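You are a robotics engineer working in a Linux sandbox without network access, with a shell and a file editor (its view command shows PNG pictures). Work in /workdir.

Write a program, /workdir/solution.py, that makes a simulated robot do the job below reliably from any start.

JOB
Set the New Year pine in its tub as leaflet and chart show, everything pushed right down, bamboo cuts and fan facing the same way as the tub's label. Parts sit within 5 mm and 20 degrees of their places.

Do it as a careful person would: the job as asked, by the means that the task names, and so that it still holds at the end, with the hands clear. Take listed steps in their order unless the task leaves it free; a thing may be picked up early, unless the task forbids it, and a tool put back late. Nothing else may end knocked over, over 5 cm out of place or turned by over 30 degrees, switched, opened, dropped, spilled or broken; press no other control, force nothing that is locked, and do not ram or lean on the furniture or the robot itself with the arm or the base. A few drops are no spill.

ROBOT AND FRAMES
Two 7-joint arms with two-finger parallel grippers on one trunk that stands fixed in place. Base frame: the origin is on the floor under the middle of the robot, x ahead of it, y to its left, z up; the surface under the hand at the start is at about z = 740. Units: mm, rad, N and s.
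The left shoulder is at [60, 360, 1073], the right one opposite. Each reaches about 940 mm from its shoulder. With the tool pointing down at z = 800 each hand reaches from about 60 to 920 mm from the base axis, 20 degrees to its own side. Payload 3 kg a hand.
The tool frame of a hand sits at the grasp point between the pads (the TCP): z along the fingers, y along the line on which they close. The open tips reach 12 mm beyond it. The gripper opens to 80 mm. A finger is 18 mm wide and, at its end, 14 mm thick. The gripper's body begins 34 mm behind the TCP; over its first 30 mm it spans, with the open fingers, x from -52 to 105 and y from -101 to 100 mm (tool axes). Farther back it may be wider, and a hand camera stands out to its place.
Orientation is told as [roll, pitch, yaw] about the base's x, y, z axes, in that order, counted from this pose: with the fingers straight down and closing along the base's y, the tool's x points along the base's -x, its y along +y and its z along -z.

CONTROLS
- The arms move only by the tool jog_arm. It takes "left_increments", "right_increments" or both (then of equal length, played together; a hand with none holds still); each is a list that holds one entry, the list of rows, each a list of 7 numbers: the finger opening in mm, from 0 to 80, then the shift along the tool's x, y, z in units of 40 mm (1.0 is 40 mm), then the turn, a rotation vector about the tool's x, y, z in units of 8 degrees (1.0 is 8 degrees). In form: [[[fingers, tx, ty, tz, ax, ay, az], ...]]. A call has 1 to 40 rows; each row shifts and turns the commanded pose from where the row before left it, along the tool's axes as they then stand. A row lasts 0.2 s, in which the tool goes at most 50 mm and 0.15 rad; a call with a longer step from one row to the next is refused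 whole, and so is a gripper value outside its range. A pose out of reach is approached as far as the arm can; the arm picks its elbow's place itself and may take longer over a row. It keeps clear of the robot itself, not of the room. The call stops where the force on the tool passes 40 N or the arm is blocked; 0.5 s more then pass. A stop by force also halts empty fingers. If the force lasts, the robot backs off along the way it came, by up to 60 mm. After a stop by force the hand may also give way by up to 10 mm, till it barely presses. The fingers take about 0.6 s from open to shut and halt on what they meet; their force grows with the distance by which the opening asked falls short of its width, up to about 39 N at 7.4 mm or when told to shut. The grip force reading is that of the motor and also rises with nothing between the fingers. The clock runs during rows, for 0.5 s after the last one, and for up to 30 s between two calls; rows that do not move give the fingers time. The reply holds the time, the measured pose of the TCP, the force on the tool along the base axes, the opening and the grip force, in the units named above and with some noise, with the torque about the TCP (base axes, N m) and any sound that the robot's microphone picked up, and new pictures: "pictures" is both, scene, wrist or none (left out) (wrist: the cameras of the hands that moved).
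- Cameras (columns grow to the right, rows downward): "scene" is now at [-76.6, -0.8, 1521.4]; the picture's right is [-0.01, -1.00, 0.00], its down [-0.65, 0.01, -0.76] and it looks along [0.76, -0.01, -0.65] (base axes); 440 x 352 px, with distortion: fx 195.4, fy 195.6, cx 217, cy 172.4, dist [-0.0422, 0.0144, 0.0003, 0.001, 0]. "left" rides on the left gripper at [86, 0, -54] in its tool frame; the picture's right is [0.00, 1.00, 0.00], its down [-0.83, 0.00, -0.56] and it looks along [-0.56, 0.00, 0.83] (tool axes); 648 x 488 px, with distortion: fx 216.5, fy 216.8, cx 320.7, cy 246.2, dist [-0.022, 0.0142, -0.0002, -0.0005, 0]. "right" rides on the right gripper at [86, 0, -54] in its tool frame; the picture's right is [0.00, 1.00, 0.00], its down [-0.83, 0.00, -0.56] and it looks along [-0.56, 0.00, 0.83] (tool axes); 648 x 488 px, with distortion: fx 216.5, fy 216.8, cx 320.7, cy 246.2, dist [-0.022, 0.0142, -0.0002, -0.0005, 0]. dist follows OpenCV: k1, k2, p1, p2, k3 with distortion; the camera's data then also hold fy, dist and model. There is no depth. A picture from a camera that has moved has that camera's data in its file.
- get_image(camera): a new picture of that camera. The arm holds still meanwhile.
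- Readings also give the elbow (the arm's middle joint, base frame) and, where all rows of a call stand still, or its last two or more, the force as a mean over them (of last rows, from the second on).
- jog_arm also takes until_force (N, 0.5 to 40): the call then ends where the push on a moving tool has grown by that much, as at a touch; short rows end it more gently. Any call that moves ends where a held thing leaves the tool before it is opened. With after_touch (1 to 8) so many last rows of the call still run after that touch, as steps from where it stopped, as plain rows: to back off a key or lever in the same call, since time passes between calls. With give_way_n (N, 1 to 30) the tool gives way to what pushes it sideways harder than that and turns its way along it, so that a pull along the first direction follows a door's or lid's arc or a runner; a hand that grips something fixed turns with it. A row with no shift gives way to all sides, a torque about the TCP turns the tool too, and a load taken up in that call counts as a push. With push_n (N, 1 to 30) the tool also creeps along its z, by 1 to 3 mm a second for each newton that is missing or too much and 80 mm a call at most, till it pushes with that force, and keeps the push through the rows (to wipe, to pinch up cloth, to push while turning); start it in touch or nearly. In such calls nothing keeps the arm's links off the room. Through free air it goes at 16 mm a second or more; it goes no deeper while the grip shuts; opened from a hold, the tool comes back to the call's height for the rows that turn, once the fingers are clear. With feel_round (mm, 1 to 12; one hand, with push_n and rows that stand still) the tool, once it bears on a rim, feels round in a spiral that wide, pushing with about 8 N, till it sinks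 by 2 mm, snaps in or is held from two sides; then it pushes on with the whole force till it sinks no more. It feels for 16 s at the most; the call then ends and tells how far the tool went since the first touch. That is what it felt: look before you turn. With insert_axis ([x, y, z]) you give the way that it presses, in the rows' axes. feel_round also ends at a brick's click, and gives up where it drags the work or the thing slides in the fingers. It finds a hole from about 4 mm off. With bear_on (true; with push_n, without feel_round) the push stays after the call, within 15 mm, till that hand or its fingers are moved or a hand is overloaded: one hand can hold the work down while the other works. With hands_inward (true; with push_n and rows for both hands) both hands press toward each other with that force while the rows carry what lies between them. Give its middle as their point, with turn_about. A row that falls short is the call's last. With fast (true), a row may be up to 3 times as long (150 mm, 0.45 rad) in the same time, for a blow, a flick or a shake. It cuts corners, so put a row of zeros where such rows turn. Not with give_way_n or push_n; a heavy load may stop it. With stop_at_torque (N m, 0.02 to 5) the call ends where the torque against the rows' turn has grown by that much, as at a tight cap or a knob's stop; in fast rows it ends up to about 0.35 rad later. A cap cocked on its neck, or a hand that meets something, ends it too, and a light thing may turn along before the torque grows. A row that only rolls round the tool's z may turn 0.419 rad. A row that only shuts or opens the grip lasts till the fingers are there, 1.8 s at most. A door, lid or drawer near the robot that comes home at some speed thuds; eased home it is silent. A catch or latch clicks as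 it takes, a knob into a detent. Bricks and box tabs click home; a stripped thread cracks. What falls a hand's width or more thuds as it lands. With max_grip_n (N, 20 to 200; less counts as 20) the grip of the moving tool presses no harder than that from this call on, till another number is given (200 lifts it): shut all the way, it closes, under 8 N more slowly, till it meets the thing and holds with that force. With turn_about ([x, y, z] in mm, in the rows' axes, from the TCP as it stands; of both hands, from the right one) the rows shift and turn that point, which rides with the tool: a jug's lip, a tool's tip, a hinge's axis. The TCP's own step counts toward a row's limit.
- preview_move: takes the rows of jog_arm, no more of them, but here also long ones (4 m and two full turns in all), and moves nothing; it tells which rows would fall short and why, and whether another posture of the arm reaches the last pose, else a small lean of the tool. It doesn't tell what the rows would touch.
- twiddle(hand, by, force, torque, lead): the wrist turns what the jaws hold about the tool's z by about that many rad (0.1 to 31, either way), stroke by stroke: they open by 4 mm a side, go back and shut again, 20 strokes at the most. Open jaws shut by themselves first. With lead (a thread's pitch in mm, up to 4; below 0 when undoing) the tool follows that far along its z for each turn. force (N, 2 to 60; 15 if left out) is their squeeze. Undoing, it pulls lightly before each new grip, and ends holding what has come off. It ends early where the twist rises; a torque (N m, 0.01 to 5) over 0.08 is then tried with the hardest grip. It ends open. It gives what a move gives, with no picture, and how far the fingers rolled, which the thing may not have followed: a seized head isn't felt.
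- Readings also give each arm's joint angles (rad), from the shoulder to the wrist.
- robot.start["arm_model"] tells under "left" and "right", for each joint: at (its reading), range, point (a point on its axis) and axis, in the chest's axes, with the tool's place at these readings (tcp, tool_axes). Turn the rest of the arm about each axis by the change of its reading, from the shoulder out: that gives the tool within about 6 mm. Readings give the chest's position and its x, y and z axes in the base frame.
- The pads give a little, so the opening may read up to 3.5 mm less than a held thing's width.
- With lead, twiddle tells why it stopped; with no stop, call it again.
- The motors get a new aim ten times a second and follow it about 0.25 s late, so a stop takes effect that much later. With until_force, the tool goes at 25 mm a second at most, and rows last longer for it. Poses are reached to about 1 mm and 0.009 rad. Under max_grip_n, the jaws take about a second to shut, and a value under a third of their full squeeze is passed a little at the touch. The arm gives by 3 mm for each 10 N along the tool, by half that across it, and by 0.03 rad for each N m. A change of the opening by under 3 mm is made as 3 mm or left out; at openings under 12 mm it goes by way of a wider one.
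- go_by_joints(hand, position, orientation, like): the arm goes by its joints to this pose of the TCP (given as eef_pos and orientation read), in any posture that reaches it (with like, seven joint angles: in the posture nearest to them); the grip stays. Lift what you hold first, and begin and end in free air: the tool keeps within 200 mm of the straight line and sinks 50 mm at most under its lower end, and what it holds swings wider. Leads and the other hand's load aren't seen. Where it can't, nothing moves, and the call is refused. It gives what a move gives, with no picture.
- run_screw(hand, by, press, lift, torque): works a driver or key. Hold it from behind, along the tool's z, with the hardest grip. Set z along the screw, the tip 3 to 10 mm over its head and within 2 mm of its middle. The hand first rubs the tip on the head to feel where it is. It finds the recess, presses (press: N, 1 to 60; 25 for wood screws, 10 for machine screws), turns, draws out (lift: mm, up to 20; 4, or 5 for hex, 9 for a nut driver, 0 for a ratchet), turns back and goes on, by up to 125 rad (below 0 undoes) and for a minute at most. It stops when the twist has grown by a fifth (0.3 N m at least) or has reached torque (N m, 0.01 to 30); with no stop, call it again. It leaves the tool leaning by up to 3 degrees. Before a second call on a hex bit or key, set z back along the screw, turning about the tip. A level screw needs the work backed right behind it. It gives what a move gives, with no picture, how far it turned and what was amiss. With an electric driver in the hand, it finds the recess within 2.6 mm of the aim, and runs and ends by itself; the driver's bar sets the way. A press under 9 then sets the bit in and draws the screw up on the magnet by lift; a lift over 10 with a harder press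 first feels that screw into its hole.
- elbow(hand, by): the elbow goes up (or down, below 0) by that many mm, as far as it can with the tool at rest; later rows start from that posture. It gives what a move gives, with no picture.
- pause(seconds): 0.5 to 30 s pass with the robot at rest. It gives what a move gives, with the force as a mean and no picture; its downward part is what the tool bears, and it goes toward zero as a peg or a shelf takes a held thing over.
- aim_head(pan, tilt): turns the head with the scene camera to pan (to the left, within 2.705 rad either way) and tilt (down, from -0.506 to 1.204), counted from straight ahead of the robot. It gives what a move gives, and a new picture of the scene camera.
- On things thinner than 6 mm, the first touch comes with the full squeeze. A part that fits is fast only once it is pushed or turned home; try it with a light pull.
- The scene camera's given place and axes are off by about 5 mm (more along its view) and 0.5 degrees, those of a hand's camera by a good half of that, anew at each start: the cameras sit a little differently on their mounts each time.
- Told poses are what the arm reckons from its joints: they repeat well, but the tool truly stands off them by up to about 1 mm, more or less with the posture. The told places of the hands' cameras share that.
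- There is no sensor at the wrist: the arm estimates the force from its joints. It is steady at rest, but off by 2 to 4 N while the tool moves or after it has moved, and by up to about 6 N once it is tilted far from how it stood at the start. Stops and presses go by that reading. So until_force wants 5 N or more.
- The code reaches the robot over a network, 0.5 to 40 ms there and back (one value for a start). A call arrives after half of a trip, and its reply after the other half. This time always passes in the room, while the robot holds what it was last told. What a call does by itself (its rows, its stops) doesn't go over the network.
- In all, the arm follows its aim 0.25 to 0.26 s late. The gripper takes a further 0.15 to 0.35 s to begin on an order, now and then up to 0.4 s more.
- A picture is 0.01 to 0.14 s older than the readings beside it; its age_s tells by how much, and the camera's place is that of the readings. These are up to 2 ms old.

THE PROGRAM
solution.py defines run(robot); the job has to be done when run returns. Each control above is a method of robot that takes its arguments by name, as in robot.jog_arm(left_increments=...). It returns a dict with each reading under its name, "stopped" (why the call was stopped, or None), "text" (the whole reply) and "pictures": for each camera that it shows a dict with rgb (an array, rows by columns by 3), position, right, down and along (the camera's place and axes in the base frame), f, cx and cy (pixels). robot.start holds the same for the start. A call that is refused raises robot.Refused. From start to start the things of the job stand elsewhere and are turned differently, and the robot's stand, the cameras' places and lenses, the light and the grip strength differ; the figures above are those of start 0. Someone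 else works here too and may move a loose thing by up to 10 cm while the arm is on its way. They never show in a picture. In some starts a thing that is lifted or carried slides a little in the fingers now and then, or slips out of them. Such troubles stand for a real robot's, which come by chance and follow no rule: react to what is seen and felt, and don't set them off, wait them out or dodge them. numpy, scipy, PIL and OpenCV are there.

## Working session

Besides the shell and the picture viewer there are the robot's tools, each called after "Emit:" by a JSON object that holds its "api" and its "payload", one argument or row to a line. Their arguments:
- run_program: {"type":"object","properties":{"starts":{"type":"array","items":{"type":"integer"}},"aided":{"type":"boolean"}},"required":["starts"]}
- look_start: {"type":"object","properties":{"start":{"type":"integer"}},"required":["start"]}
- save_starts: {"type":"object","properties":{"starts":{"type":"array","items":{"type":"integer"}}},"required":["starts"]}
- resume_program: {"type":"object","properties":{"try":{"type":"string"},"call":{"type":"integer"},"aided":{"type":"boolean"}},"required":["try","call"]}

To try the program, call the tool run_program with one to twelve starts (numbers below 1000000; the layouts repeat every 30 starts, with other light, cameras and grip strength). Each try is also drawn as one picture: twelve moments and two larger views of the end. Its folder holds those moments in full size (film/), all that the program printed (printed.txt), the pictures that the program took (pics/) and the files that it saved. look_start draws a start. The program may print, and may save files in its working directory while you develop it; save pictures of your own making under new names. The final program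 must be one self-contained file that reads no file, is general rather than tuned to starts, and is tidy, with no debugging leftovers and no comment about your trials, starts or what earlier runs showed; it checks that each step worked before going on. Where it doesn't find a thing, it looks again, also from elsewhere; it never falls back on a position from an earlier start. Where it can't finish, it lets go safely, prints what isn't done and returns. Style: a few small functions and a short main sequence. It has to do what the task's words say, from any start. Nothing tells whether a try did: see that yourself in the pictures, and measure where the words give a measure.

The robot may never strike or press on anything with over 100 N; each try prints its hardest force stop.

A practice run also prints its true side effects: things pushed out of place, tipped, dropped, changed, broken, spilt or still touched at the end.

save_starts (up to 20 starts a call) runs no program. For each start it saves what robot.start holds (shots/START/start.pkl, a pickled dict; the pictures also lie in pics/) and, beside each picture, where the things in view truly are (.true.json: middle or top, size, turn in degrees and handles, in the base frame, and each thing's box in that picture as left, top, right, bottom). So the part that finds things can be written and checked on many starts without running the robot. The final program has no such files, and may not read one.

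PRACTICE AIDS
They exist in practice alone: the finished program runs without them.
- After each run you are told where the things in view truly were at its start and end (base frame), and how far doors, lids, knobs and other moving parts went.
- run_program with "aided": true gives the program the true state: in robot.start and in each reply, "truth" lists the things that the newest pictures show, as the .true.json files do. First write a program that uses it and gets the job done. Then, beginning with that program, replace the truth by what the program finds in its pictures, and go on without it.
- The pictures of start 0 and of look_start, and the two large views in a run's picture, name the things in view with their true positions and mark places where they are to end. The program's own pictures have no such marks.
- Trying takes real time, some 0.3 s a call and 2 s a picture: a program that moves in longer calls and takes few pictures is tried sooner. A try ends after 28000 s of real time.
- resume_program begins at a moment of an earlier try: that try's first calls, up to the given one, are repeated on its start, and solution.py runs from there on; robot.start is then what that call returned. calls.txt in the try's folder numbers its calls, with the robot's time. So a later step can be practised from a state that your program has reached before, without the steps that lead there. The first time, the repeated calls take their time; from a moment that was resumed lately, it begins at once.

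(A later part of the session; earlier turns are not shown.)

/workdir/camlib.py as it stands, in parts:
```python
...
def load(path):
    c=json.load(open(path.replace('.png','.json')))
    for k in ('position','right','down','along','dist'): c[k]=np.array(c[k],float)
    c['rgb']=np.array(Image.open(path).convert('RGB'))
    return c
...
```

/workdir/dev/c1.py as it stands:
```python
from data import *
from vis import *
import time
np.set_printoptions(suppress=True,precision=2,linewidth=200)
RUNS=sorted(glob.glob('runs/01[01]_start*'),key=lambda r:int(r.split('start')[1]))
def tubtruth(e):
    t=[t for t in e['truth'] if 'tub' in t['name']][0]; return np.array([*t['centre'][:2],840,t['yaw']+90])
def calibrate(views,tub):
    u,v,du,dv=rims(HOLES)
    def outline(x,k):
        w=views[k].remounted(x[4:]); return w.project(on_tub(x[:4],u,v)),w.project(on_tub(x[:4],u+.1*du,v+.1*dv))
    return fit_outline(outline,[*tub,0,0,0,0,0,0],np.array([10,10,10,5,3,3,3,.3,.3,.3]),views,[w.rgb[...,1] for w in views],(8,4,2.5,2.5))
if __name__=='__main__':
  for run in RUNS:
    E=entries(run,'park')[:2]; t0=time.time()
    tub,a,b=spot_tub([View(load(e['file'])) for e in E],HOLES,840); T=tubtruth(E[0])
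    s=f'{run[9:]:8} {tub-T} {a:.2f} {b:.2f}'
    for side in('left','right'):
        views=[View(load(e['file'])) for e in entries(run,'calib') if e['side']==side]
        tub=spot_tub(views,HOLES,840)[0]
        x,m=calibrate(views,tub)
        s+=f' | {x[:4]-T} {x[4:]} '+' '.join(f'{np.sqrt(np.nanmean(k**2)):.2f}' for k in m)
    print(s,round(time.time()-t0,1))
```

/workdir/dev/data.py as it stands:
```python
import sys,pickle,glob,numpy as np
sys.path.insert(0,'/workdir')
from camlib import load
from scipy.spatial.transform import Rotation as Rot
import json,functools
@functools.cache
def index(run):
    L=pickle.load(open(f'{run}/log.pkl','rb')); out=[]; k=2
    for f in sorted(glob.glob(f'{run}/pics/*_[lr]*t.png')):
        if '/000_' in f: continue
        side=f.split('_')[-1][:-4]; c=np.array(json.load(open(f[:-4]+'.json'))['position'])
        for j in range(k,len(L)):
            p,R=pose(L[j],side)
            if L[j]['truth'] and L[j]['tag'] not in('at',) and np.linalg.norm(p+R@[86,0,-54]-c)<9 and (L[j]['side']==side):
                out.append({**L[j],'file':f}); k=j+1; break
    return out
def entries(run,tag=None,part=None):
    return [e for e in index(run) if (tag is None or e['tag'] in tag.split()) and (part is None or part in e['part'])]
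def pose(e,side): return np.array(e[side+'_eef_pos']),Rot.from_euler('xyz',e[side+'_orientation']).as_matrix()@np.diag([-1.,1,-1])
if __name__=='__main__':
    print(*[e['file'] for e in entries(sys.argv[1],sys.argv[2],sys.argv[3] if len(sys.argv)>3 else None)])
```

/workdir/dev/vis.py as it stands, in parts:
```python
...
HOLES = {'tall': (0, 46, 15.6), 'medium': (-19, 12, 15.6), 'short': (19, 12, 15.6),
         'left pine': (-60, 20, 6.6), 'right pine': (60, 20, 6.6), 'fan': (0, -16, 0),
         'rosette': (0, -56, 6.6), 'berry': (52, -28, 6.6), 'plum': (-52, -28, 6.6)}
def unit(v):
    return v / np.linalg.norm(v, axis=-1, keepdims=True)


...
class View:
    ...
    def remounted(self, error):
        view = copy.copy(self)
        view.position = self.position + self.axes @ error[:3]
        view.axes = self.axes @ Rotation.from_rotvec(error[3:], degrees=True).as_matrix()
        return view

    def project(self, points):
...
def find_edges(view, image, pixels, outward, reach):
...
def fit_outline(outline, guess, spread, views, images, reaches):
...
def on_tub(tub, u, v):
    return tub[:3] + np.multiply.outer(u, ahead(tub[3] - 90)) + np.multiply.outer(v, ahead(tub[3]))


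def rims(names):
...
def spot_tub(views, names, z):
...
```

View /workdir/v.png

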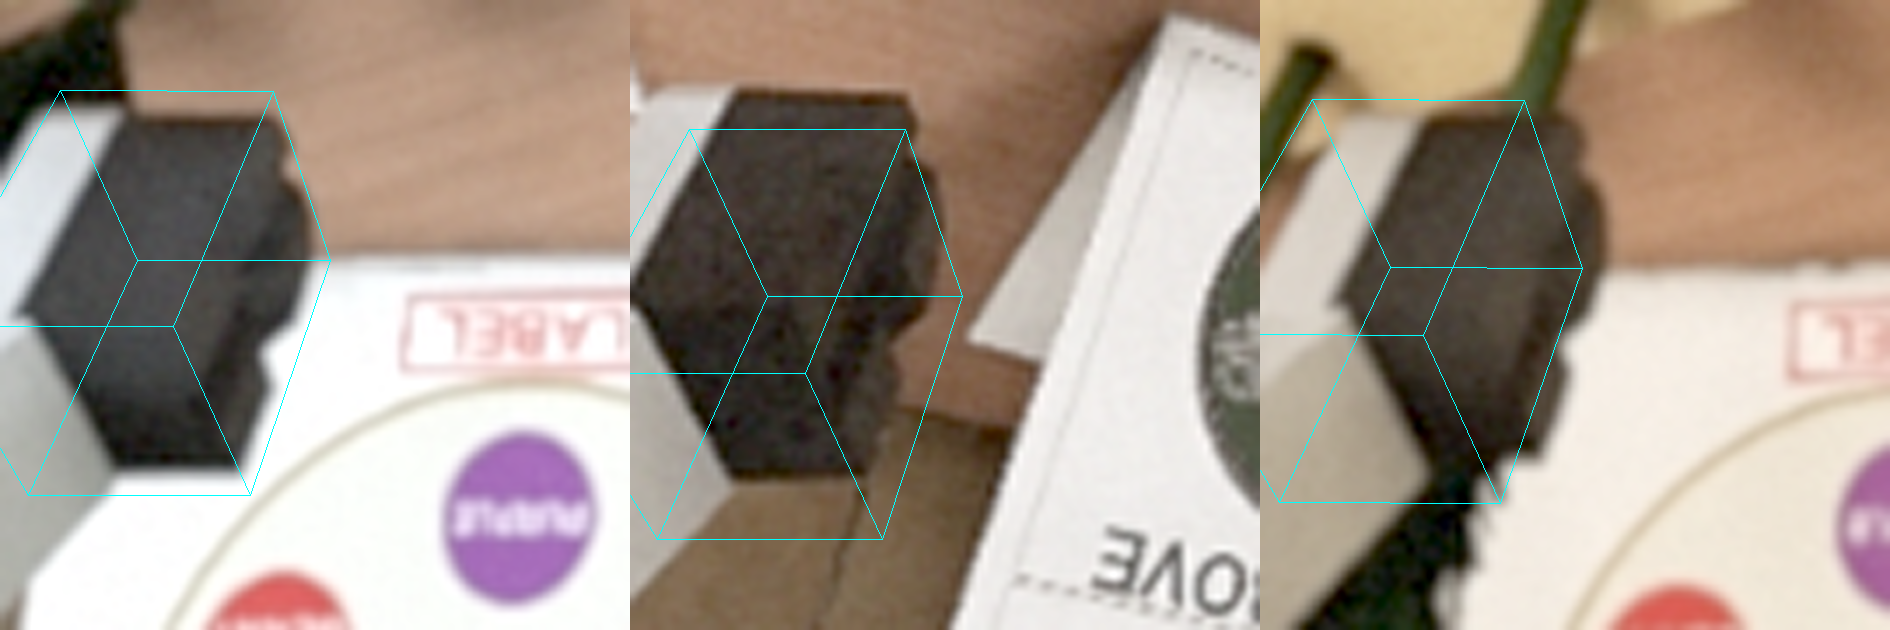

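```bash
cd /workdir; cat > dev/c2.py <<'EOF'
from c1 import *
import vis
from scipy.sparse import lil_matrix
def pads(G,gap=80):
    xw,yo,zt,zb,yo2=G; out=[]
    for s in (1,-1):
        y=lambda d:s*(gap/2+d)
        C=np.array([[xw,y(2),zt],[xw,y(yo2),zt],[xw,y(yo),zb],[-xw,y(yo),zb],[-xw,y(2),zb]])[::-s]
        for a,b in zip(C,C[1:]): out+=[(a+t*(b-a),a+(t+.01)*(b-a)) for t in np.linspace(.2,.8,6)]
    return np.array(out).transpose(1,0,2)
def intool(e):
    w=View(load(e['file'])); p,R=pose(e,e['side']); w.position=R.T@(w.position-p); w.axes=R.T@w.axes; return w
def calib2(E,G):
    views=[View(load(e['file'])) for e in E]; T=[intool(e) for e in E]; own=T[0]
    own.position=np.mean([t.position for t in T],0); own.axes=Rotation.from_matrix([t.axes for t in T]).mean().as_matrix()
    img=np.mean([w.rgb.mean(2) for w in views],0)
    a,b=pads(G)
    err,m=fit_outline(lambda x,k:(own.remounted(x).project(a),own.remounted(x).project(b)),np.zeros(6),np.array([3,3,5,.3,.3,.3]),[own],[img],(16,10,6,3,2.5))
    return views,own,img,err,m
if __name__=='__main__':
  G=[8.7,10,11.5,-5,10]; D=[]
  for run in RUNS:
    for side in('left','right'):
        E=[e for e in entries(run,'calib') if e['side']==side]
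        views,own,img,err,m=calib2(E,G)
        w=own.remounted(err); a,b=pads(G); px=w.project(a); o=unit(w.project(b)-px)[:,::-1]*[1,-1]
        obs=[(own,o,*find_edges(own,img,px,o,3))]
        x,_=calibrate(views,spot_tub(views,HOLES,840)[0]); u,v,du,dv=rims(HOLES)
        for w0 in views:
            w=w0.remounted(x[4:]); px=w.project(on_tub(x[:4],u,v)); o=unit(w.project(on_tub(x[:4],u+.1*du,v+.1*dv))-px)[:,::-1]*[1,-1]
            obs.append((w0,o,*find_edges(w,w.rgb[...,1],px,o,3)))
        for ob in obs: ob[0].rgb=None
        D.append((run,side,tubtruth(E[0]),err,obs,[pose(e,side) for e in E]))
        print(run[9:],side[0],err,x[4:],np.nanmean(m[0].reshape(8,6),1))
  pickle.dump(D,open('dev/obs.pkl','wb'))
EOF
python dev/c2.py | head -12
```

```text
start1 l [ 1.64  0.8  10.14 -0.    0.23  0.65] [ 1.72 -4.83  1.04 -0.17  0.01  0.28] [  nan   nan  0.36  0.59 -0.89  0.19   nan   nan]
start1 r [ 0.4   5.2   1.85 -0.08 -0.04 -0.21] [-2.55 -1.64  3.72 -0.4   0.35  0.46] [-0.04  0.56 -1.8  -1.3   1.19 -0.03   nan   nan]
start2 l [-1.    3.98  5.48 -0.06 -0.03 -0.05] [-0.84  1.9  -4.51 -0.05  0.1   0.12] [  nan   nan -0.24 -0.3   0.07  0.14   nan   nan]
start2 r [ 1.63  6.03 10.19 -0.07  0.02 -0.02] [-1.21 -0.99  2.15 -0.3   0.18  0.29] [ nan  nan 0.43 1.32 0.16 0.64  nan  nan]
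start3 l [ 0.19  2.36  8.81 -0.06  0.02  0.07] [ 0.19  1.69 -2.21 -0.56  0.16 -0.07] [ 1.05   nan  0.04 -2.74  0.2   0.03   nan  1.43]
start3 r [ 2.52  4.12  9.54 -0.04 -0.02 -0.21] [ 1.13  1.36  0.89  0.16  0.24 -0.09] [ 0.31   nan  0.26 -0.1   2.69 -0.09 -2.1    nan]
start4 l [ 0.07  1.1  12.18 -0.   -0.01 -0.02] [ 0.81 -1.17  2.45 -0.1  -0.12 -0.27] [  nan   nan -0.06 -0.08 -0.08  0.02   nan   nan]
start4 r [ 0.28  6.47  7.24 -0.09  0.07  0.25] [-1.93 -0.19  0.49 -0.2   0.32  0.18] [  nan   nan  0.12 -0.01 -0.06  0.03 -0.     nan]
start5 l [ 2.83 -0.37  4.85  0.    0.08  0.05] [ 3.96 -4.3  -5.66 -0.34 -0.29  0.26] [  nan   nan -0.19  0.05  0.1   0.18   nan   nan]
start5 r [ 0.29  3.07  5.92 -0.04  0.06  0.2 ] [ 0.02 -0.26 -3.17  0.12  0.13 -0.05] [-0.86   nan -0.11  0.21 -0.08  0.03  0.58   nan]
start6 l [ 0.37  0.89 10.42  0.02  0.02 -0.  ] [ 2.06 -1.47  0.99 -0.25  0.   -0.46] [  nan   nan  0.56 -1.69  0.06  0.02   nan  1.24]
start6 r [ 5.72  5.54  9.87 -0.05  0.09 -0.03] [-2.18  3.17  6.16  0.17  0.14 -0.07] [ 0.6   1.18   nan  0.     nan -1.2    nan   nan]/workdir/dev/c2.py:34: RuntimeWarning: Mean of empty slice
  print(run[9:],side[0],err,x[4:],np.nanmean(m[0].reshape(8,6),1))
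```

```bash
cd /workdir && ls && ls dev runs && cat dev/v2.py
```

```text
aided.py
arm.py
base.py
camlib.py
dev
geo.py
kin.py
pics
runs
shots
show.py
solution.py
start0
t1.py
t2.py
t3.py
t4.py
t5.py
tab.py
v.png
v2.png
v3.png
dev:
c1.py
c2.py
data.py
obs.pkl
scan.py
v2.py
vis.py
z1.py
z2.py

runs:
002_start1
004_start0
005_start0
006_start2
007_start12
008_start12
009_start0
010_start1
010_start2
010_start3
010_start4
011_start10
011_start11
011_start12
011_start13
011_start14
011_start5
011_start6
011_start7
011_start8
011_start9
import numpy as np, cv2, pickle
np.set_printoptions(suppress=True)
from collections import namedtuple
from scipy.spatial.transform import Rotation as Rot
UP=np.array([0,0,1.]); DOWNWARD=np.diag([-1.,1,-1])
def tool(yaw,dip): return Rot.from_euler('xyz',[0,dip-90,yaw],degrees=True).as_matrix()@DOWNWARD
def ahead(yaw): return np.array([np.cos(np.radians(yaw)),np.sin(np.radians(yaw)),0])
LOG=[]; N=[0]; TRUTH={}; HANDS={}; CUR=['']
def note(r,tag,side):
    N[0]+=1
    for t in r.get('truth') or []:
        n=t['name']
        if n=='pine sprig' and 'pineL' in TRUTH:
            dist=lambda k:np.linalg.norm(np.array(TRUTH[k]['centre'])-t['centre'])
            n=min(('pineR','pineL'),key=dist)
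            if dist(n)>12 and CUR[0] in ('pineR','pineL'): n=CUR[0]
        TRUTH[n]=t
    LOG.append(dict(n=N[0],tag=tag,part=CUR[0],side=side,truth=r.get('truth'),**{k:v for k,v in r.items() if k.startswith(('left_','right_','clock','stopped'))}))
class Hand:
    def __init__(s,robot,side):
        s.robot,s.side,s.sg,s.opening=robot,side,1 if side=='left' else -1,80.
        s.read(robot.start)
    def read(s,r):
        s.r=r; s.p=np.array(r[s.side+'_eef_pos'],float); s.R=Rot.from_euler('xyz',r[s.side+'_orientation']).as_matrix()@DOWNWARD
        s.f=np.array(r[s.side+'_wrist_force']); s.q=np.array(r[s.side+'_joint angles']); s.gap=r[s.side+'_finger_gap']
        return r
    def move(s,*way,step=40,tag='',**kw):
        p,R,rows=s.p,s.R,[]
        for p1,R1 in way:
            p1=np.array(p1,float); rv=Rot.from_matrix(R.T@R1).as_rotvec()
            n=int(max(1,np.ceil(np.linalg.norm(p1-p)/step),np.ceil(np.linalg.norm(rv)/.13)))
            for i in range(n):
                Ri=R@Rot.from_rotvec(rv*i/n).as_matrix()
                rows.append([float(x) for x in (s.opening,*(Ri.T@(p1-p)/n/40),*(np.degrees(rv)/n/8))])
            p,R=p1,R1
        for i in range(0,len(rows),40):
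            r=s.read(s.robot.jog_arm(**{s.side+'_increments':[rows[i:i+40]]},**kw)); note(r,tag,s.side)
            if r['stopped']: break
        e=s.p-p; rv=np.degrees(Rot.from_matrix(s.R@R.T).as_rotvec())
        print(N[0],tag,s.side[0],s.p,'e',e.round(1),'r',rv.round(1),'F',s.f,'g',s.gap,r[s.side+'_grasp_force'],'q',s.q.round(1),(r['stopped'] or '')[:110])
        for l in r['text'].split('\n'):
            if 'sound' in l.lower() or 'heard' in l.lower(): print('   SOUND',l)
        return r
    def grip(s,opening,**kw):
        s.opening=opening
        r=s.read(s.robot.jog_arm(**{s.side+'_increments':[[[opening,0,0,0,0,0,0]]]},**kw)); note(r,'grip',s.side)
        print(N[0],'grip',s.side[0],s.gap,r[s.side+'_grasp_force'],s.f,r['stopped'] or '')
        return r
    def park(s,reset=False,**kw):
        p,R=np.array([450,330*s.sg,1170.]),tool(-15*s.sg,65)
        s.move((p,R),tag='park',**kw)
        if reset and max(abs(s.q[0]),abs(s.q[2]),abs(s.q[4]))>1.2:
            try:
                r=s.read(s.robot.go_by_joints(hand=s.side,position=p.tolist(),orientation=Rot.from_matrix(R@DOWNWARD).as_euler('xyz').tolist(),like=[0.1,-0.7,0.1,2.7,0,0.7,0.2])); note(r,'reset',s.side)
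                print(N[0],'reset',s.side[0],s.p,s.q.round(1),r['clock'])
            except s.robot.Refused as e: print('REFUSED',e)
Part=namedtuple('Part','name side length width hole h dip back pick place')
PARTS=[Part('tall bamboo','left',300,30,(0,46),50,55,3,-15,-15),Part('short bamboo','left',205,30,(19,12),54,45,4,-8,-8),Part('medium bamboo','left',250,30,(-19,12),48,50,3,-30,-30),
Part('pineR','right',205,40,(60,20),22,45,3,35,52),Part('pineL','right',205,40,(0,-56),22,50,3,-5,20),Part('pineL','left',205,40,(-60,20),22,45,3,-25,-58),
Part('gold fan','left',134,12,(0,-16),60,45,6,0,0),Part('purple rosette','right',97,48,(0,-56),10,50,2,5,0),Part('red berry sprig','right',163,34,(52,-28),22,50,2,10,20),Part('plum blossom sprig','right',183,35,(-52,-28),22,50,2,5,12)]
def tubpose():
    t=TRUTH['straw tub']; return np.array([*t['centre'][:2],840.]),t['yaw']+90
def holeat(uv):
    c,a=tubpose(); return c+uv[1]*ahead(a)+uv[0]*ahead(a-90)
def cam(p,yaw,dip):
    R=tool(yaw,dip); return np.array(p,float)-R@[86,0,-54],R
def inhand(a,P,tag):
    t=TRUTH[P.name]; c=a.R.T@(t['centre']-a.p); V=tool(0,P.dip)
    off=V@c-[P.back,0,P.h-P.length/2]
    print('   INHAND',tag,P.name,off.round(1),'tilt',t['tilt'],'yaw',t['yaw'],'foot',t['foot_top_z'],'tub',tubpose())
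    OFFS.append(off); return off
OFFS=[]
def lost(a,P):
    r=a.move((a.p,a.R),(a.p,a.R),(a.p,a.R),tag='lost',pictures='both'); t=TRUTH[P.name]
    print('   LOST',P.name,t['centre'],t['tilt'],t['yaw'],t['foot_top_z'])
    a.grip(60); a.move(([a.p[0]-30,a.p[1],max(a.p[2]+60,1100)],a.R),tag='rise'); a.park(reset=True,pictures='both')
    return 'again' if TRUTH[P.name]['tilt']<6 and TRUTH[P.name]['foot_top_z'][0]<760 else 'skip'
def transfer(a,b,P):
    CUR[0]=P.name; print('=====',P.name,a.side)
    t=TRUTH[P.name]; staged=t['foot_top_z'][0]>780
    base=holeat((0,-56))-50*UP if staged else np.array([np.round(t['centre'][0]/10)*10,np.round(t['centre'][1]/20)*20,748.])
    d=np.array(t['centre'])-base; d/=np.linalg.norm(d); reach=P.length-P.h
    yaw=P.pick+(tubpose()[1] if staged else 0); R=tool(yaw,P.dip); G=base+d*reach-P.back*ahead(yaw)
    a.opening=min(80,P.width+24); look=G-45*ahead(yaw)+45*UP
    above=look-40*ahead(yaw); above[2]=max(look[2]+40,1060)
    a.move((above,R),(look,R),tag='look',pictures='wrist')
    a.move((G,R),step=20,tag='at'); a.grip(0,pictures='wrist'); inhand(a,P,'gripped')
    OFFS.clear()
    r=a.move((a.p+(55 if staged else 42)*UP,R),step=15,tag='out')
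    if r['stopped']: return lost(a,P)
    top=G+((900 if a.side=='left' else 965)-base[2])*UP; V=tool(0,P.dip); S=np.array([520,150*a.sg,880.])
    a.move((top,R),([520,*top[1:]],R),(S+reach*UP,V),tag='station',pictures='wrist'); inhand(a,P,'station')
    if a.gap<5: return lost(a,P)
    b.move(cam(S-300*ahead(72*a.sg)+110*UP,72*a.sg,55),tag='watch',pictures='wrist'); off=inhand(a,P,'watch')
    b.park(pictures='wrist')
    if a.gap<5: return lost(a,P)
    k=reach/(P.length/2-P.h) if P.length/2-P.h>30 else 1
    def footat():
        off=np.mean(OFFS[-4:],0)
        if np.linalg.norm(off-OFFS[-1])>2: off=OFFS[-1]
        return V.T@(np.array([P.back,0,-reach])+off*[min(k,2.5),min(k,2.5),1])
    foot=footat()
    for attempt in range(3):
        yaw=tubpose()[1]+P.place; R=tool(yaw,P.dip); H=holeat(P.hole); T=H-R@foot; pre=T-70*ahead(yaw)+60*UP
        a.move(([min(520,pre[0]),pre[1]/2+a.p[1]/2,pre[2]],R),(pre,R),tag='prehover',pictures='wrist'); inhand(a,P,'pre')
        if a.gap<5: return lost(a,P)
        if np.linalg.norm(holeat(P.hole)-H)<2: break
        print('TUB MOVED')
    a.move((T+25*UP,R),step=25,tag='hover',pictures='wrist'); inhand(a,P,'hover')
    for dx,dy in [(0,0),(2,0),(-2,0),(0,2),(0,-2),(3,3),(3,-3),(-3,3),(-3,-3),(5,0),(-5,0)]:
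        if a.gap<5: return lost(a,P)
        foot=footat()
        aim=holeat(P.hole)+dx*ahead(yaw)+dy*ahead(yaw+90)
        a.move((aim+7*UP-R@foot,R),step=10,tag='near')
        e=aim-a.p-a.R@foot
        r=a.move((a.p+e*[1,1,0]-3*UP,a.R),(a.p+e*[1,1,0]-14*UP,a.R),step=1.2,until_force=6,tag='enter')
        if (a.p+a.R@foot-aim)[2]<-4: a.move((a.p-60*UP,a.R),step=4,until_force=8,tag='down',pictures='wrist')
        f=a.p+a.R@foot-aim; print('   DEPTH',P.name,(dx,dy),'e',e.round(1),'foot',f.round(1)); inhand(a,P,'down')
        if f[2]<-15: break
        OFFS.pop(); a.move((a.p+(12-f[2])*UP,a.R),step=10,tag='up',pictures='wrist'); inhand(a,P,'up')
    else:
        print('MISSED'); return False
    a.grip(min(80,P.width+16))
    off=a.p-60*R[:,2]; away=off-70*ahead(yaw); away[2]=max(off[2]+30,1060)
    a.move((off,R),step=20,tag='off'); a.move((away,R),tag='away',pictures='wrist')
    t=TRUTH[P.name]; print('   END',P.name,(np.array(t['centre'])-holeat(P.hole)).round(1),'yaw',t['yaw']+90-tubpose()[1],'tilt',t['tilt'],t['foot_top_z'],tubpose())
    a.park(reset=True)
    return True
def run(robot):
    try:
        note(robot.start,'start',''); N[0]=0
        TRUTH['pineR']=dict(centre=[770,-200,850]); TRUTH['pineL']=dict(centre=[770,-360,850]); note(robot.start,'start',''); N[0]=0
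        H={s:Hand(robot,s) for s in ('left','right')}
        for a in H.values():
            a.move(([a.p[0]-20,a.p[1],max(a.p[2],1120)],a.R),tag='rise'); a.park(reset=True,pictures='wrist')
        for a in H.values():
            c=tubpose()[0]
            for y in (380,200): a.move(cam([450,y*a.sg,1020],0,70),tag='survey',pictures='wrist')
            for yaw,dip,d,z in ((-50,55,130,175),(-25,88,110,190),(5,55,130,175)):
                yaw*=a.sg; a.move(cam(c-d*ahead(yaw)+z*UP,yaw,dip),tag='calib',pictures='wrist')
            a.park(reset=True)
        for P in PARTS:
            a=H[P.side]; b=H['left' if P.side=='right' else 'right']
            if P.side=='left' and P.name=='pineL' and ok=='skip': continue
            for k in range(3):
                ok=transfer(a,b,P)
                if ok!='again': break
            if not ok: break
    finally:
        pickle.dump(LOG,open('log.pkl','wb')); print(' '*1500)
```

```bash
cd /workdir && cat dev/vis.py dev/data.py dev/c1.py dev/c2.py camlib.py show.py
```

```text
import copy
import cv2
import numpy as np
from scipy.ndimage import gaussian_filter, map_coordinates
from scipy.optimize import least_squares
from scipy.spatial.transform import Rotation

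UP = np.array([0.0, 0.0, 1.0])
TABLE, TUB_HEIGHT, TUB_RADIUS = 740, 100, 82
HOLES = {'tall': (0, 46, 15.6), 'medium': (-19, 12, 15.6), 'short': (19, 12, 15.6),
         'left pine': (-60, 20, 6.6), 'right pine': (60, 20, 6.6), 'fan': (0, -16, 0),
         'rosette': (0, -56, 6.6), 'berry': (52, -28, 6.6), 'plum': (-52, -28, 6.6)}


def unit(v):
    return v / np.linalg.norm(v, axis=-1, keepdims=True)


def ahead(yaw):
    yaw = np.radians(yaw)
    return np.stack([np.cos(yaw), np.sin(yaw), 0 * yaw], -1)


class View:
    def __init__(self, picture):
        self.rgb = np.asarray(picture['rgb'], np.float32)
        self.position = np.array(picture['position'], float)
        self.axes = Rotation.from_matrix(np.array([picture[k] for k in ('right', 'down', 'along')]).T).as_matrix()
        self.focal = np.array([picture['f'], picture.get('fy', picture['f'])])
        self.centre = np.array([picture['cx'], picture['cy']])
        self.dist = picture.get('dist', [0] * 5)

    def remounted(self, error):
        view = copy.copy(self)
        view.position = self.position + self.axes @ error[:3]
        view.axes = self.axes @ Rotation.from_rotvec(error[3:], degrees=True).as_matrix()
        return view

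    def project(self, points):
        q = (points - self.position) @ self.axes
        x, y = np.moveaxis(q[..., :2] / np.maximum(q[..., 2:], 1), -1, 0)
        k1, k2, p1, p2, k3 = self.dist
        r2 = np.minimum(x * x + y * y, 4)
        gain = 1 + r2 * (k1 + r2 * (k2 + r2 * k3))
        return np.stack([x * gain + 2 * p1 * x * y + p2 * (r2 + 2 * x * x),
                         y * gain + 2 * p2 * x * y + p1 * (r2 + 2 * y * y)], -1) * self.focal + self.centre

    def sample(self, image, pixels, order=1):
        return map_coordinates(image, [pixels[..., 1], pixels[..., 0]], order=order, cval=np.nan)


def find_edges(view, image, pixels, outward, reach):
    steps = np.arange(-reach - 1, reach + 1.01, 0.25)
    along = outward[:, ::-1] * [1, -1]
    profile = sum(view.sample(image, pixels[:, None] + steps[:, None] * outward[:, None] + k * along[:, None]) for k in (-1, 0, 1)) / 3
    rise = np.nan_to_num(profile[:, 8:] - profile[:, :-8])
    steps = steps[4:-4]
    peak = rise.argmax(1)
    top = rise.max(1)
    near = np.abs(steps - steps[peak][:, None]) <= 1.5
    weight = np.clip(rise - 0.6 * top[:, None], 0, None) * near + 1e-9
    offset = (weight * steps).sum(1) / weight.sum(1)
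    good = (top > 4) & (np.abs(steps[peak]) < reach)
    return pixels + offset[:, None] * outward, good * np.minimum(top / 15, 1)


def fit_outline(outline, guess, spread, views, images, reaches):
    x = guess = np.array(guess, float)
    for reach in reaches:
        marks = []
        for k, (view, image) in enumerate(zip(views, images)):
            pixels, onward = outline(x, k)
            outward = unit(onward - pixels)[:, ::-1] * [1, -1]
            marks.append((outward, *find_edges(view, image, pixels, outward, reach)))

        def misses(x):
            return [((outline(x, k)[0] - found) * outward).sum(1) for k, (outward, found, _) in enumerate(marks)]

        def residuals(x):
            scale = reach / 5
            return np.concatenate([w * np.arcsinh(m / scale) * scale / np.sqrt(1+np.abs(m/scale)/2) for m, (_, _, w) in zip(misses(x), marks)] + [0.5 * (x - guess) / spread])
        x = least_squares(residuals, x, x_scale=spread, max_nfev=15).x
    return x, [np.where(w > 0, m, np.nan) for m, (_, _, w) in zip(misses(x), marks)]


def on_tub(tub, u, v):
    return tub[:3] + np.multiply.outer(u, ahead(tub[3] - 90)) + np.multiply.outer(v, ahead(tub[3]))


def rims(names):
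    out = []
    for name in names:
        u, v, r = HOLES[name]
        if r:
            t = np.linspace(0, 2 * np.pi, 24 if r > 10 else 16, endpoint=False)
            out += [(u + r * np.cos(a), v + r * np.sin(a), np.sin(a), -np.cos(a)) for a in t]
        else:
            for s in (1, -1):
                out += [(u + a, v + 3.1 * s, s, 0) for a in (-4, -2, 0, 2, 4)] + [(u + 6.6 * s, v + a, 0, -s) for a in (-1, 0, 1)]
    return np.array(out).T


def spot_tub(views, names, z):
    xs, ys = np.arange(450, 1000, 2.0), np.arange(-330, 330, 2.0)
    grid = np.stack([*np.meshgrid(xs, ys, indexing='ij'), np.full((len(xs), len(ys)), z)], -1)
    green = light = 0
    for view in views:
        pixels = view.project(grid)
        r, g, b = (np.log(view.sample(gaussian_filter(view.rgb[..., k], 0.6), pixels) + 12) for k in range(3))
        green = green + np.nan_to_num(np.clip((g - r) / 0.1, -1, 1)) / len(views)
        light = light + np.nan_to_num(g - np.nanmedian(g))
    radius = 2 * np.hypot(*np.mgrid[-50:51, -50:51])
    kernel = (radius < TUB_RADIUS) * np.where(radius > 68, 2.0, 1.0) - 2.0 * ((radius > TUB_RADIUS + 3) & (radius < 98))
    disc = cv2.filter2D(green, -1, kernel / np.abs(kernel).sum())
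    i, j = np.unravel_index(disc.argmax(), disc.shape)
    dark = {}
    for big in (True, False):
        r = 15.6 if big else 6
        core, ring = radius < r - 1, (radius > r + 1) & (radius < r + 6)
        dark[big] = cv2.filter2D(light, -1, ring / ring.sum() - core / core.sum()) / len(views)
    di, dj, yaw = np.meshgrid(np.arange(-5, 6), np.arange(-5, 6), np.arange(-180, 180, 1.5), indexing='ij')
    score = 0
    for name in names:
        u, v, r = HOLES[name]
        step = (u * ahead(yaw - 90) + v * ahead(yaw)) / 2
        score = score + np.minimum(map_coordinates(dark[r > 10], [i + di + step[..., 0], j + dj + step[..., 1]], order=1), 0.7) / len(names)
    best = np.unravel_index(score.argmax(), score.shape)
    return np.array([xs[i] + 2 * di[best], ys[j] + 2 * dj[best], z, yaw[best]]), disc.max(), score.max()
import sys,pickle,glob,numpy as np
sys.path.insert(0,'/workdir')
from camlib import load
from scipy.spatial.transform import Rotation as Rot
import json,functools
@functools.cache
def index(run):
    L=pickle.load(open(f'{run}/log.pkl','rb')); out=[]; k=2
    for f in sorted(glob.glob(f'{run}/pics/*_[lr]*t.png')):
        if '/000_' in f: continue
        side=f.split('_')[-1][:-4]; c=np.array(json.load(open(f[:-4]+'.json'))['position'])
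        for j in range(k,len(L)):
            p,R=pose(L[j],side)
            if L[j]['truth'] and L[j]['tag'] not in('at',) and np.linalg.norm(p+R@[86,0,-54]-c)<9 and (L[j]['side']==side):
                out.append({**L[j],'file':f}); k=j+1; break
    return out
def entries(run,tag=None,part=None):
    return [e for e in index(run) if (tag is None or e['tag'] in tag.split()) and (part is None or part in e['part'])]
def pose(e,side): return np.array(e[side+'_eef_pos']),Rot.from_euler('xyz',e[side+'_orientation']).as_matrix()@np.diag([-1.,1,-1])
if __name__=='__main__':
    print(*[e['file'] for e in entries(sys.argv[1],sys.argv[2],sys.argv[3] if len(sys.argv)>3 else None)])
from data import *
from vis import *
import time
np.set_printoptions(suppress=True,precision=2,linewidth=200)
RUNS=sorted(glob.glob('runs/01[01]_start*'),key=lambda r:int(r.split('start')[1]))
def tubtruth(e):
    t=[t for t in e['truth'] if 'tub' in t['name']][0]; return np.array([*t['centre'][:2],840,t['yaw']+90])
def calibrate(views,tub):
    u,v,du,dv=rims(HOLES)
    def outline(x,k):
        w=views[k].remounted(x[4:]); return w.project(on_tub(x[:4],u,v)),w.project(on_tub(x[:4],u+.1*du,v+.1*dv))
    return fit_outline(outline,[*tub,0,0,0,0,0,0],np.array([10,10,10,5,3,3,3,.3,.3,.3]),views,[w.rgb[...,1] for w in views],(8,4,2.5,2.5))
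if __name__=='__main__':
  for run in RUNS:
    E=entries(run,'park')[:2]; t0=time.time()
    tub,a,b=spot_tub([View(load(e['file'])) for e in E],HOLES,840); T=tubtruth(E[0])
    s=f'{run[9:]:8} {tub-T} {a:.2f} {b:.2f}'
    for side in('left','right'):
        views=[View(load(e['file'])) for e in entries(run,'calib') if e['side']==side]
        tub=spot_tub(views,HOLES,840)[0]
        x,m=calibrate(views,tub)
        s+=f' | {x[:4]-T} {x[4:]} '+' '.join(f'{np.sqrt(np.nanmean(k**2)):.2f}' for k in m)
    print(s,round(time.time()-t0,1))
from c1 import *
import vis
from scipy.sparse import lil_matrix
def pads(G,gap=80):
    xw,yo,zt,zb,yo2=G; out=[]
    for s in (1,-1):
        y=lambda d:s*(gap/2+d)
        C=np.array([[xw,y(2),zt],[xw,y(yo2),zt],[xw,y(yo),zb],[-xw,y(yo),zb],[-xw,y(2),zb]])[::-s]
        for a,b in zip(C,C[1:]): out+=[(a+t*(b-a),a+(t+.01)*(b-a)) for t in np.linspace(.2,.8,6)]
    return np.array(out).transpose(1,0,2)
def intool(e):
    w=View(load(e['file'])); p,R=pose(e,e['side']); w.position=R.T@(w.position-p); w.axes=R.T@w.axes; return w
def calib2(E,G):
    views=[View(load(e['file'])) for e in E]; T=[intool(e) for e in E]; own=T[0]
    own.position=np.mean([t.position for t in T],0); own.axes=Rotation.from_matrix([t.axes for t in T]).mean().as_matrix()
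    img=np.mean([w.rgb.mean(2) for w in views],0)
    a,b=pads(G)
    err,m=fit_outline(lambda x,k:(own.remounted(x).project(a),own.remounted(x).project(b)),np.zeros(6),np.array([3,3,5,.3,.3,.3]),[own],[img],(16,10,6,3,2.5))
    return views,own,img,err,m
if __name__=='__main__':
  G=[8.7,10,11.5,-5,10]; D=[]
  for run in RUNS:
    for side in('left','right'):
        E=[e for e in entries(run,'calib') if e['side']==side]
        views,own,img,err,m=calib2(E,G)
        w=own.remounted(err); a,b=pads(G); px=w.project(a); o=unit(w.project(b)-px)[:,::-1]*[1,-1]
        obs=[(own,o,*find_edges(own,img,px,o,3))]
        x,_=calibrate(views,spot_tub(views,HOLES,840)[0]); u,v,du,dv=rims(HOLES)
        for w0 in views:
            w=w0.remounted(x[4:]); px=w.project(on_tub(x[:4],u,v)); o=unit(w.project(on_tub(x[:4],u+.1*du,v+.1*dv))-px)[:,::-1]*[1,-1]
            obs.append((w0,o,*find_edges(w,w.rgb[...,1],px,o,3)))
        for ob in obs: ob[0].rgb=None
        D.append((run,side,tubtruth(E[0]),err,obs,[pose(e,side) for e in E]))
        print(run[9:],side[0],err,x[4:],np.nanmean(m[0].reshape(8,6),1))
  pickle.dump(D,open('dev/obs.pkl','wb'))
import numpy as np, cv2, json, pickle
from PIL import Image
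def load(path):
    c=json.load(open(path.replace('.png','.json')))
    for k in ('position','right','down','along','dist'): c[k]=np.array(c[k],float)
    c['rgb']=np.array(Image.open(path).convert('RGB'))
    return c
def K(c): return np.array([[c['f'],0,c['cx']],[0,c['fy'],c['cy']],[0,0,1.]])
def Rc(c): return np.array([c['right'],c['down'],c['along']])
def proj(c,P):
    P=np.asarray(P,float); q=(P-c['position'])@Rc(c).T
    x=q[...,0]/q[...,2]; y=q[...,1]/q[...,2]; k1,k2,p1,p2,k3=c['dist']
    r2=x*x+y*y; d=1+k1*r2+k2*r2**2+k3*r2**3
    xd=x*d+2*p1*x*y+p2*(r2+2*x*x); yd=y*d+p1*(r2+2*y*y)+2*p2*x*y
    return np.stack([c['f']*xd+c['cx'],c['fy']*yd+c['cy']],-1)
def ray(c,uv):
    n=cv2.undistortPoints(np.array(uv,float).reshape(-1,1,2),K(c),c['dist']).reshape(-1,2)
    d=np.c_[n,np.ones(len(n))]@Rc(c)
    return d/np.linalg.norm(d,axis=1,keepdims=True)
def tri(obs):
    A=np.zeros((3,3));b=np.zeros(3)
    for c,uv in obs:
        d=ray(c,uv)[0]; M=np.eye(3)-np.outer(d,d); A+=M;b+=M@c['position']
    return np.linalg.solve(A,b)
def onz(c,uv,z):
    d=ray(c,uv); return c['position']+d*((z-c['position'][2])/d[:,2])[:,None]
def rect(c,o,ex,ey,w,h,s):
    u,v=np.meshgrid(np.arange(int(w*s))/s,np.arange(int(h*s))/s)
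    P=np.array(o)+u[...,None]*np.array(ex)+v[...,None]*np.array(ey)
    m=proj(c,P).astype(np.float32)
    return cv2.remap(c['rgb'],m[...,0],m[...,1],cv2.INTER_CUBIC)
import sys
from PIL import Image
# show.py out scale cols files...
out=sys.argv[1]; sc=float(sys.argv[2]); cols=int(sys.argv[3]); fs=sys.argv[4:]
from PIL import ImageDraw
ims=[]
for f in fs:
    im=Image.open(f).convert('RGB')
    if 'left' in f or 'right' in f: im=im.rotate(180)
    im=im.resize((int(im.width*sc),int(im.height*sc)),Image.BICUBIC); ImageDraw.Draw(im).text((4,4),f[-30:],fill=(255,255,0)); ims.append(im)
w=max(i.width for i in ims);h=max(i.height for i in ims)
M=Image.new('RGB',(w*cols,h*((len(ims)+cols-1)//cols)))
for k,i in enumerate(ims): M.paste(i,((k%cols)*w,(k//cols)*h))
M.save(out)
```

View /workdir/start0/pics/000_scene.png

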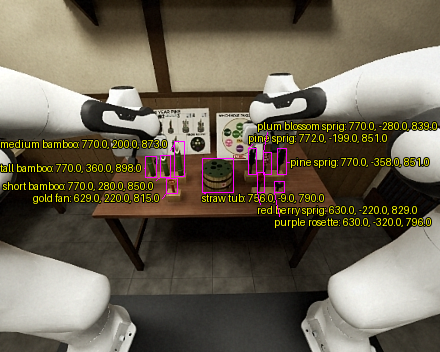

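```bash
cd /workdir && python show.py v.png 1 2 $(python dev/data.py runs/011_start5 'calib' | cut -d' ' -f1-2) $(python dev/data.py runs/011_start5 'survey' | cut -d' ' -f1,4) && cat dev/z2.py
```

```text
from data import *
from vis import *
tiles=[]
for run,k in (('runs/011_start8',1),('runs/011_start9',4),('runs/011_start7',1)):
    e=entries(run,'calib')[k]; c=load(e['file']); w=View(c); p,R=pose(e,e['side'])
    x0,y0,S=195,290,7
    im=cv2.resize((255*(c['rgb'][y0:y0+90,x0:x0+90]/255.)**0.55).astype(np.uint8),None,fx=S,fy=S,interpolation=cv2.INTER_CUBIC)
    B=np.array([[x,y,z] for x in(-9,9) for y in(-40,-54) for z in(-5,12)],float)
    px=(w.project(B@R.T+p)-[x0,y0]+.5)*S
    for i in range(8):
        for j in range(i):
            if bin(i^j).count('1')==1: cv2.line(im,tuple(px[i].astype(int)),tuple(px[j].astype(int)),(0,255,255),1)
    tiles.append(im)
cv2.imwrite('v.png',np.hstack(tiles)[...,::-1])
```

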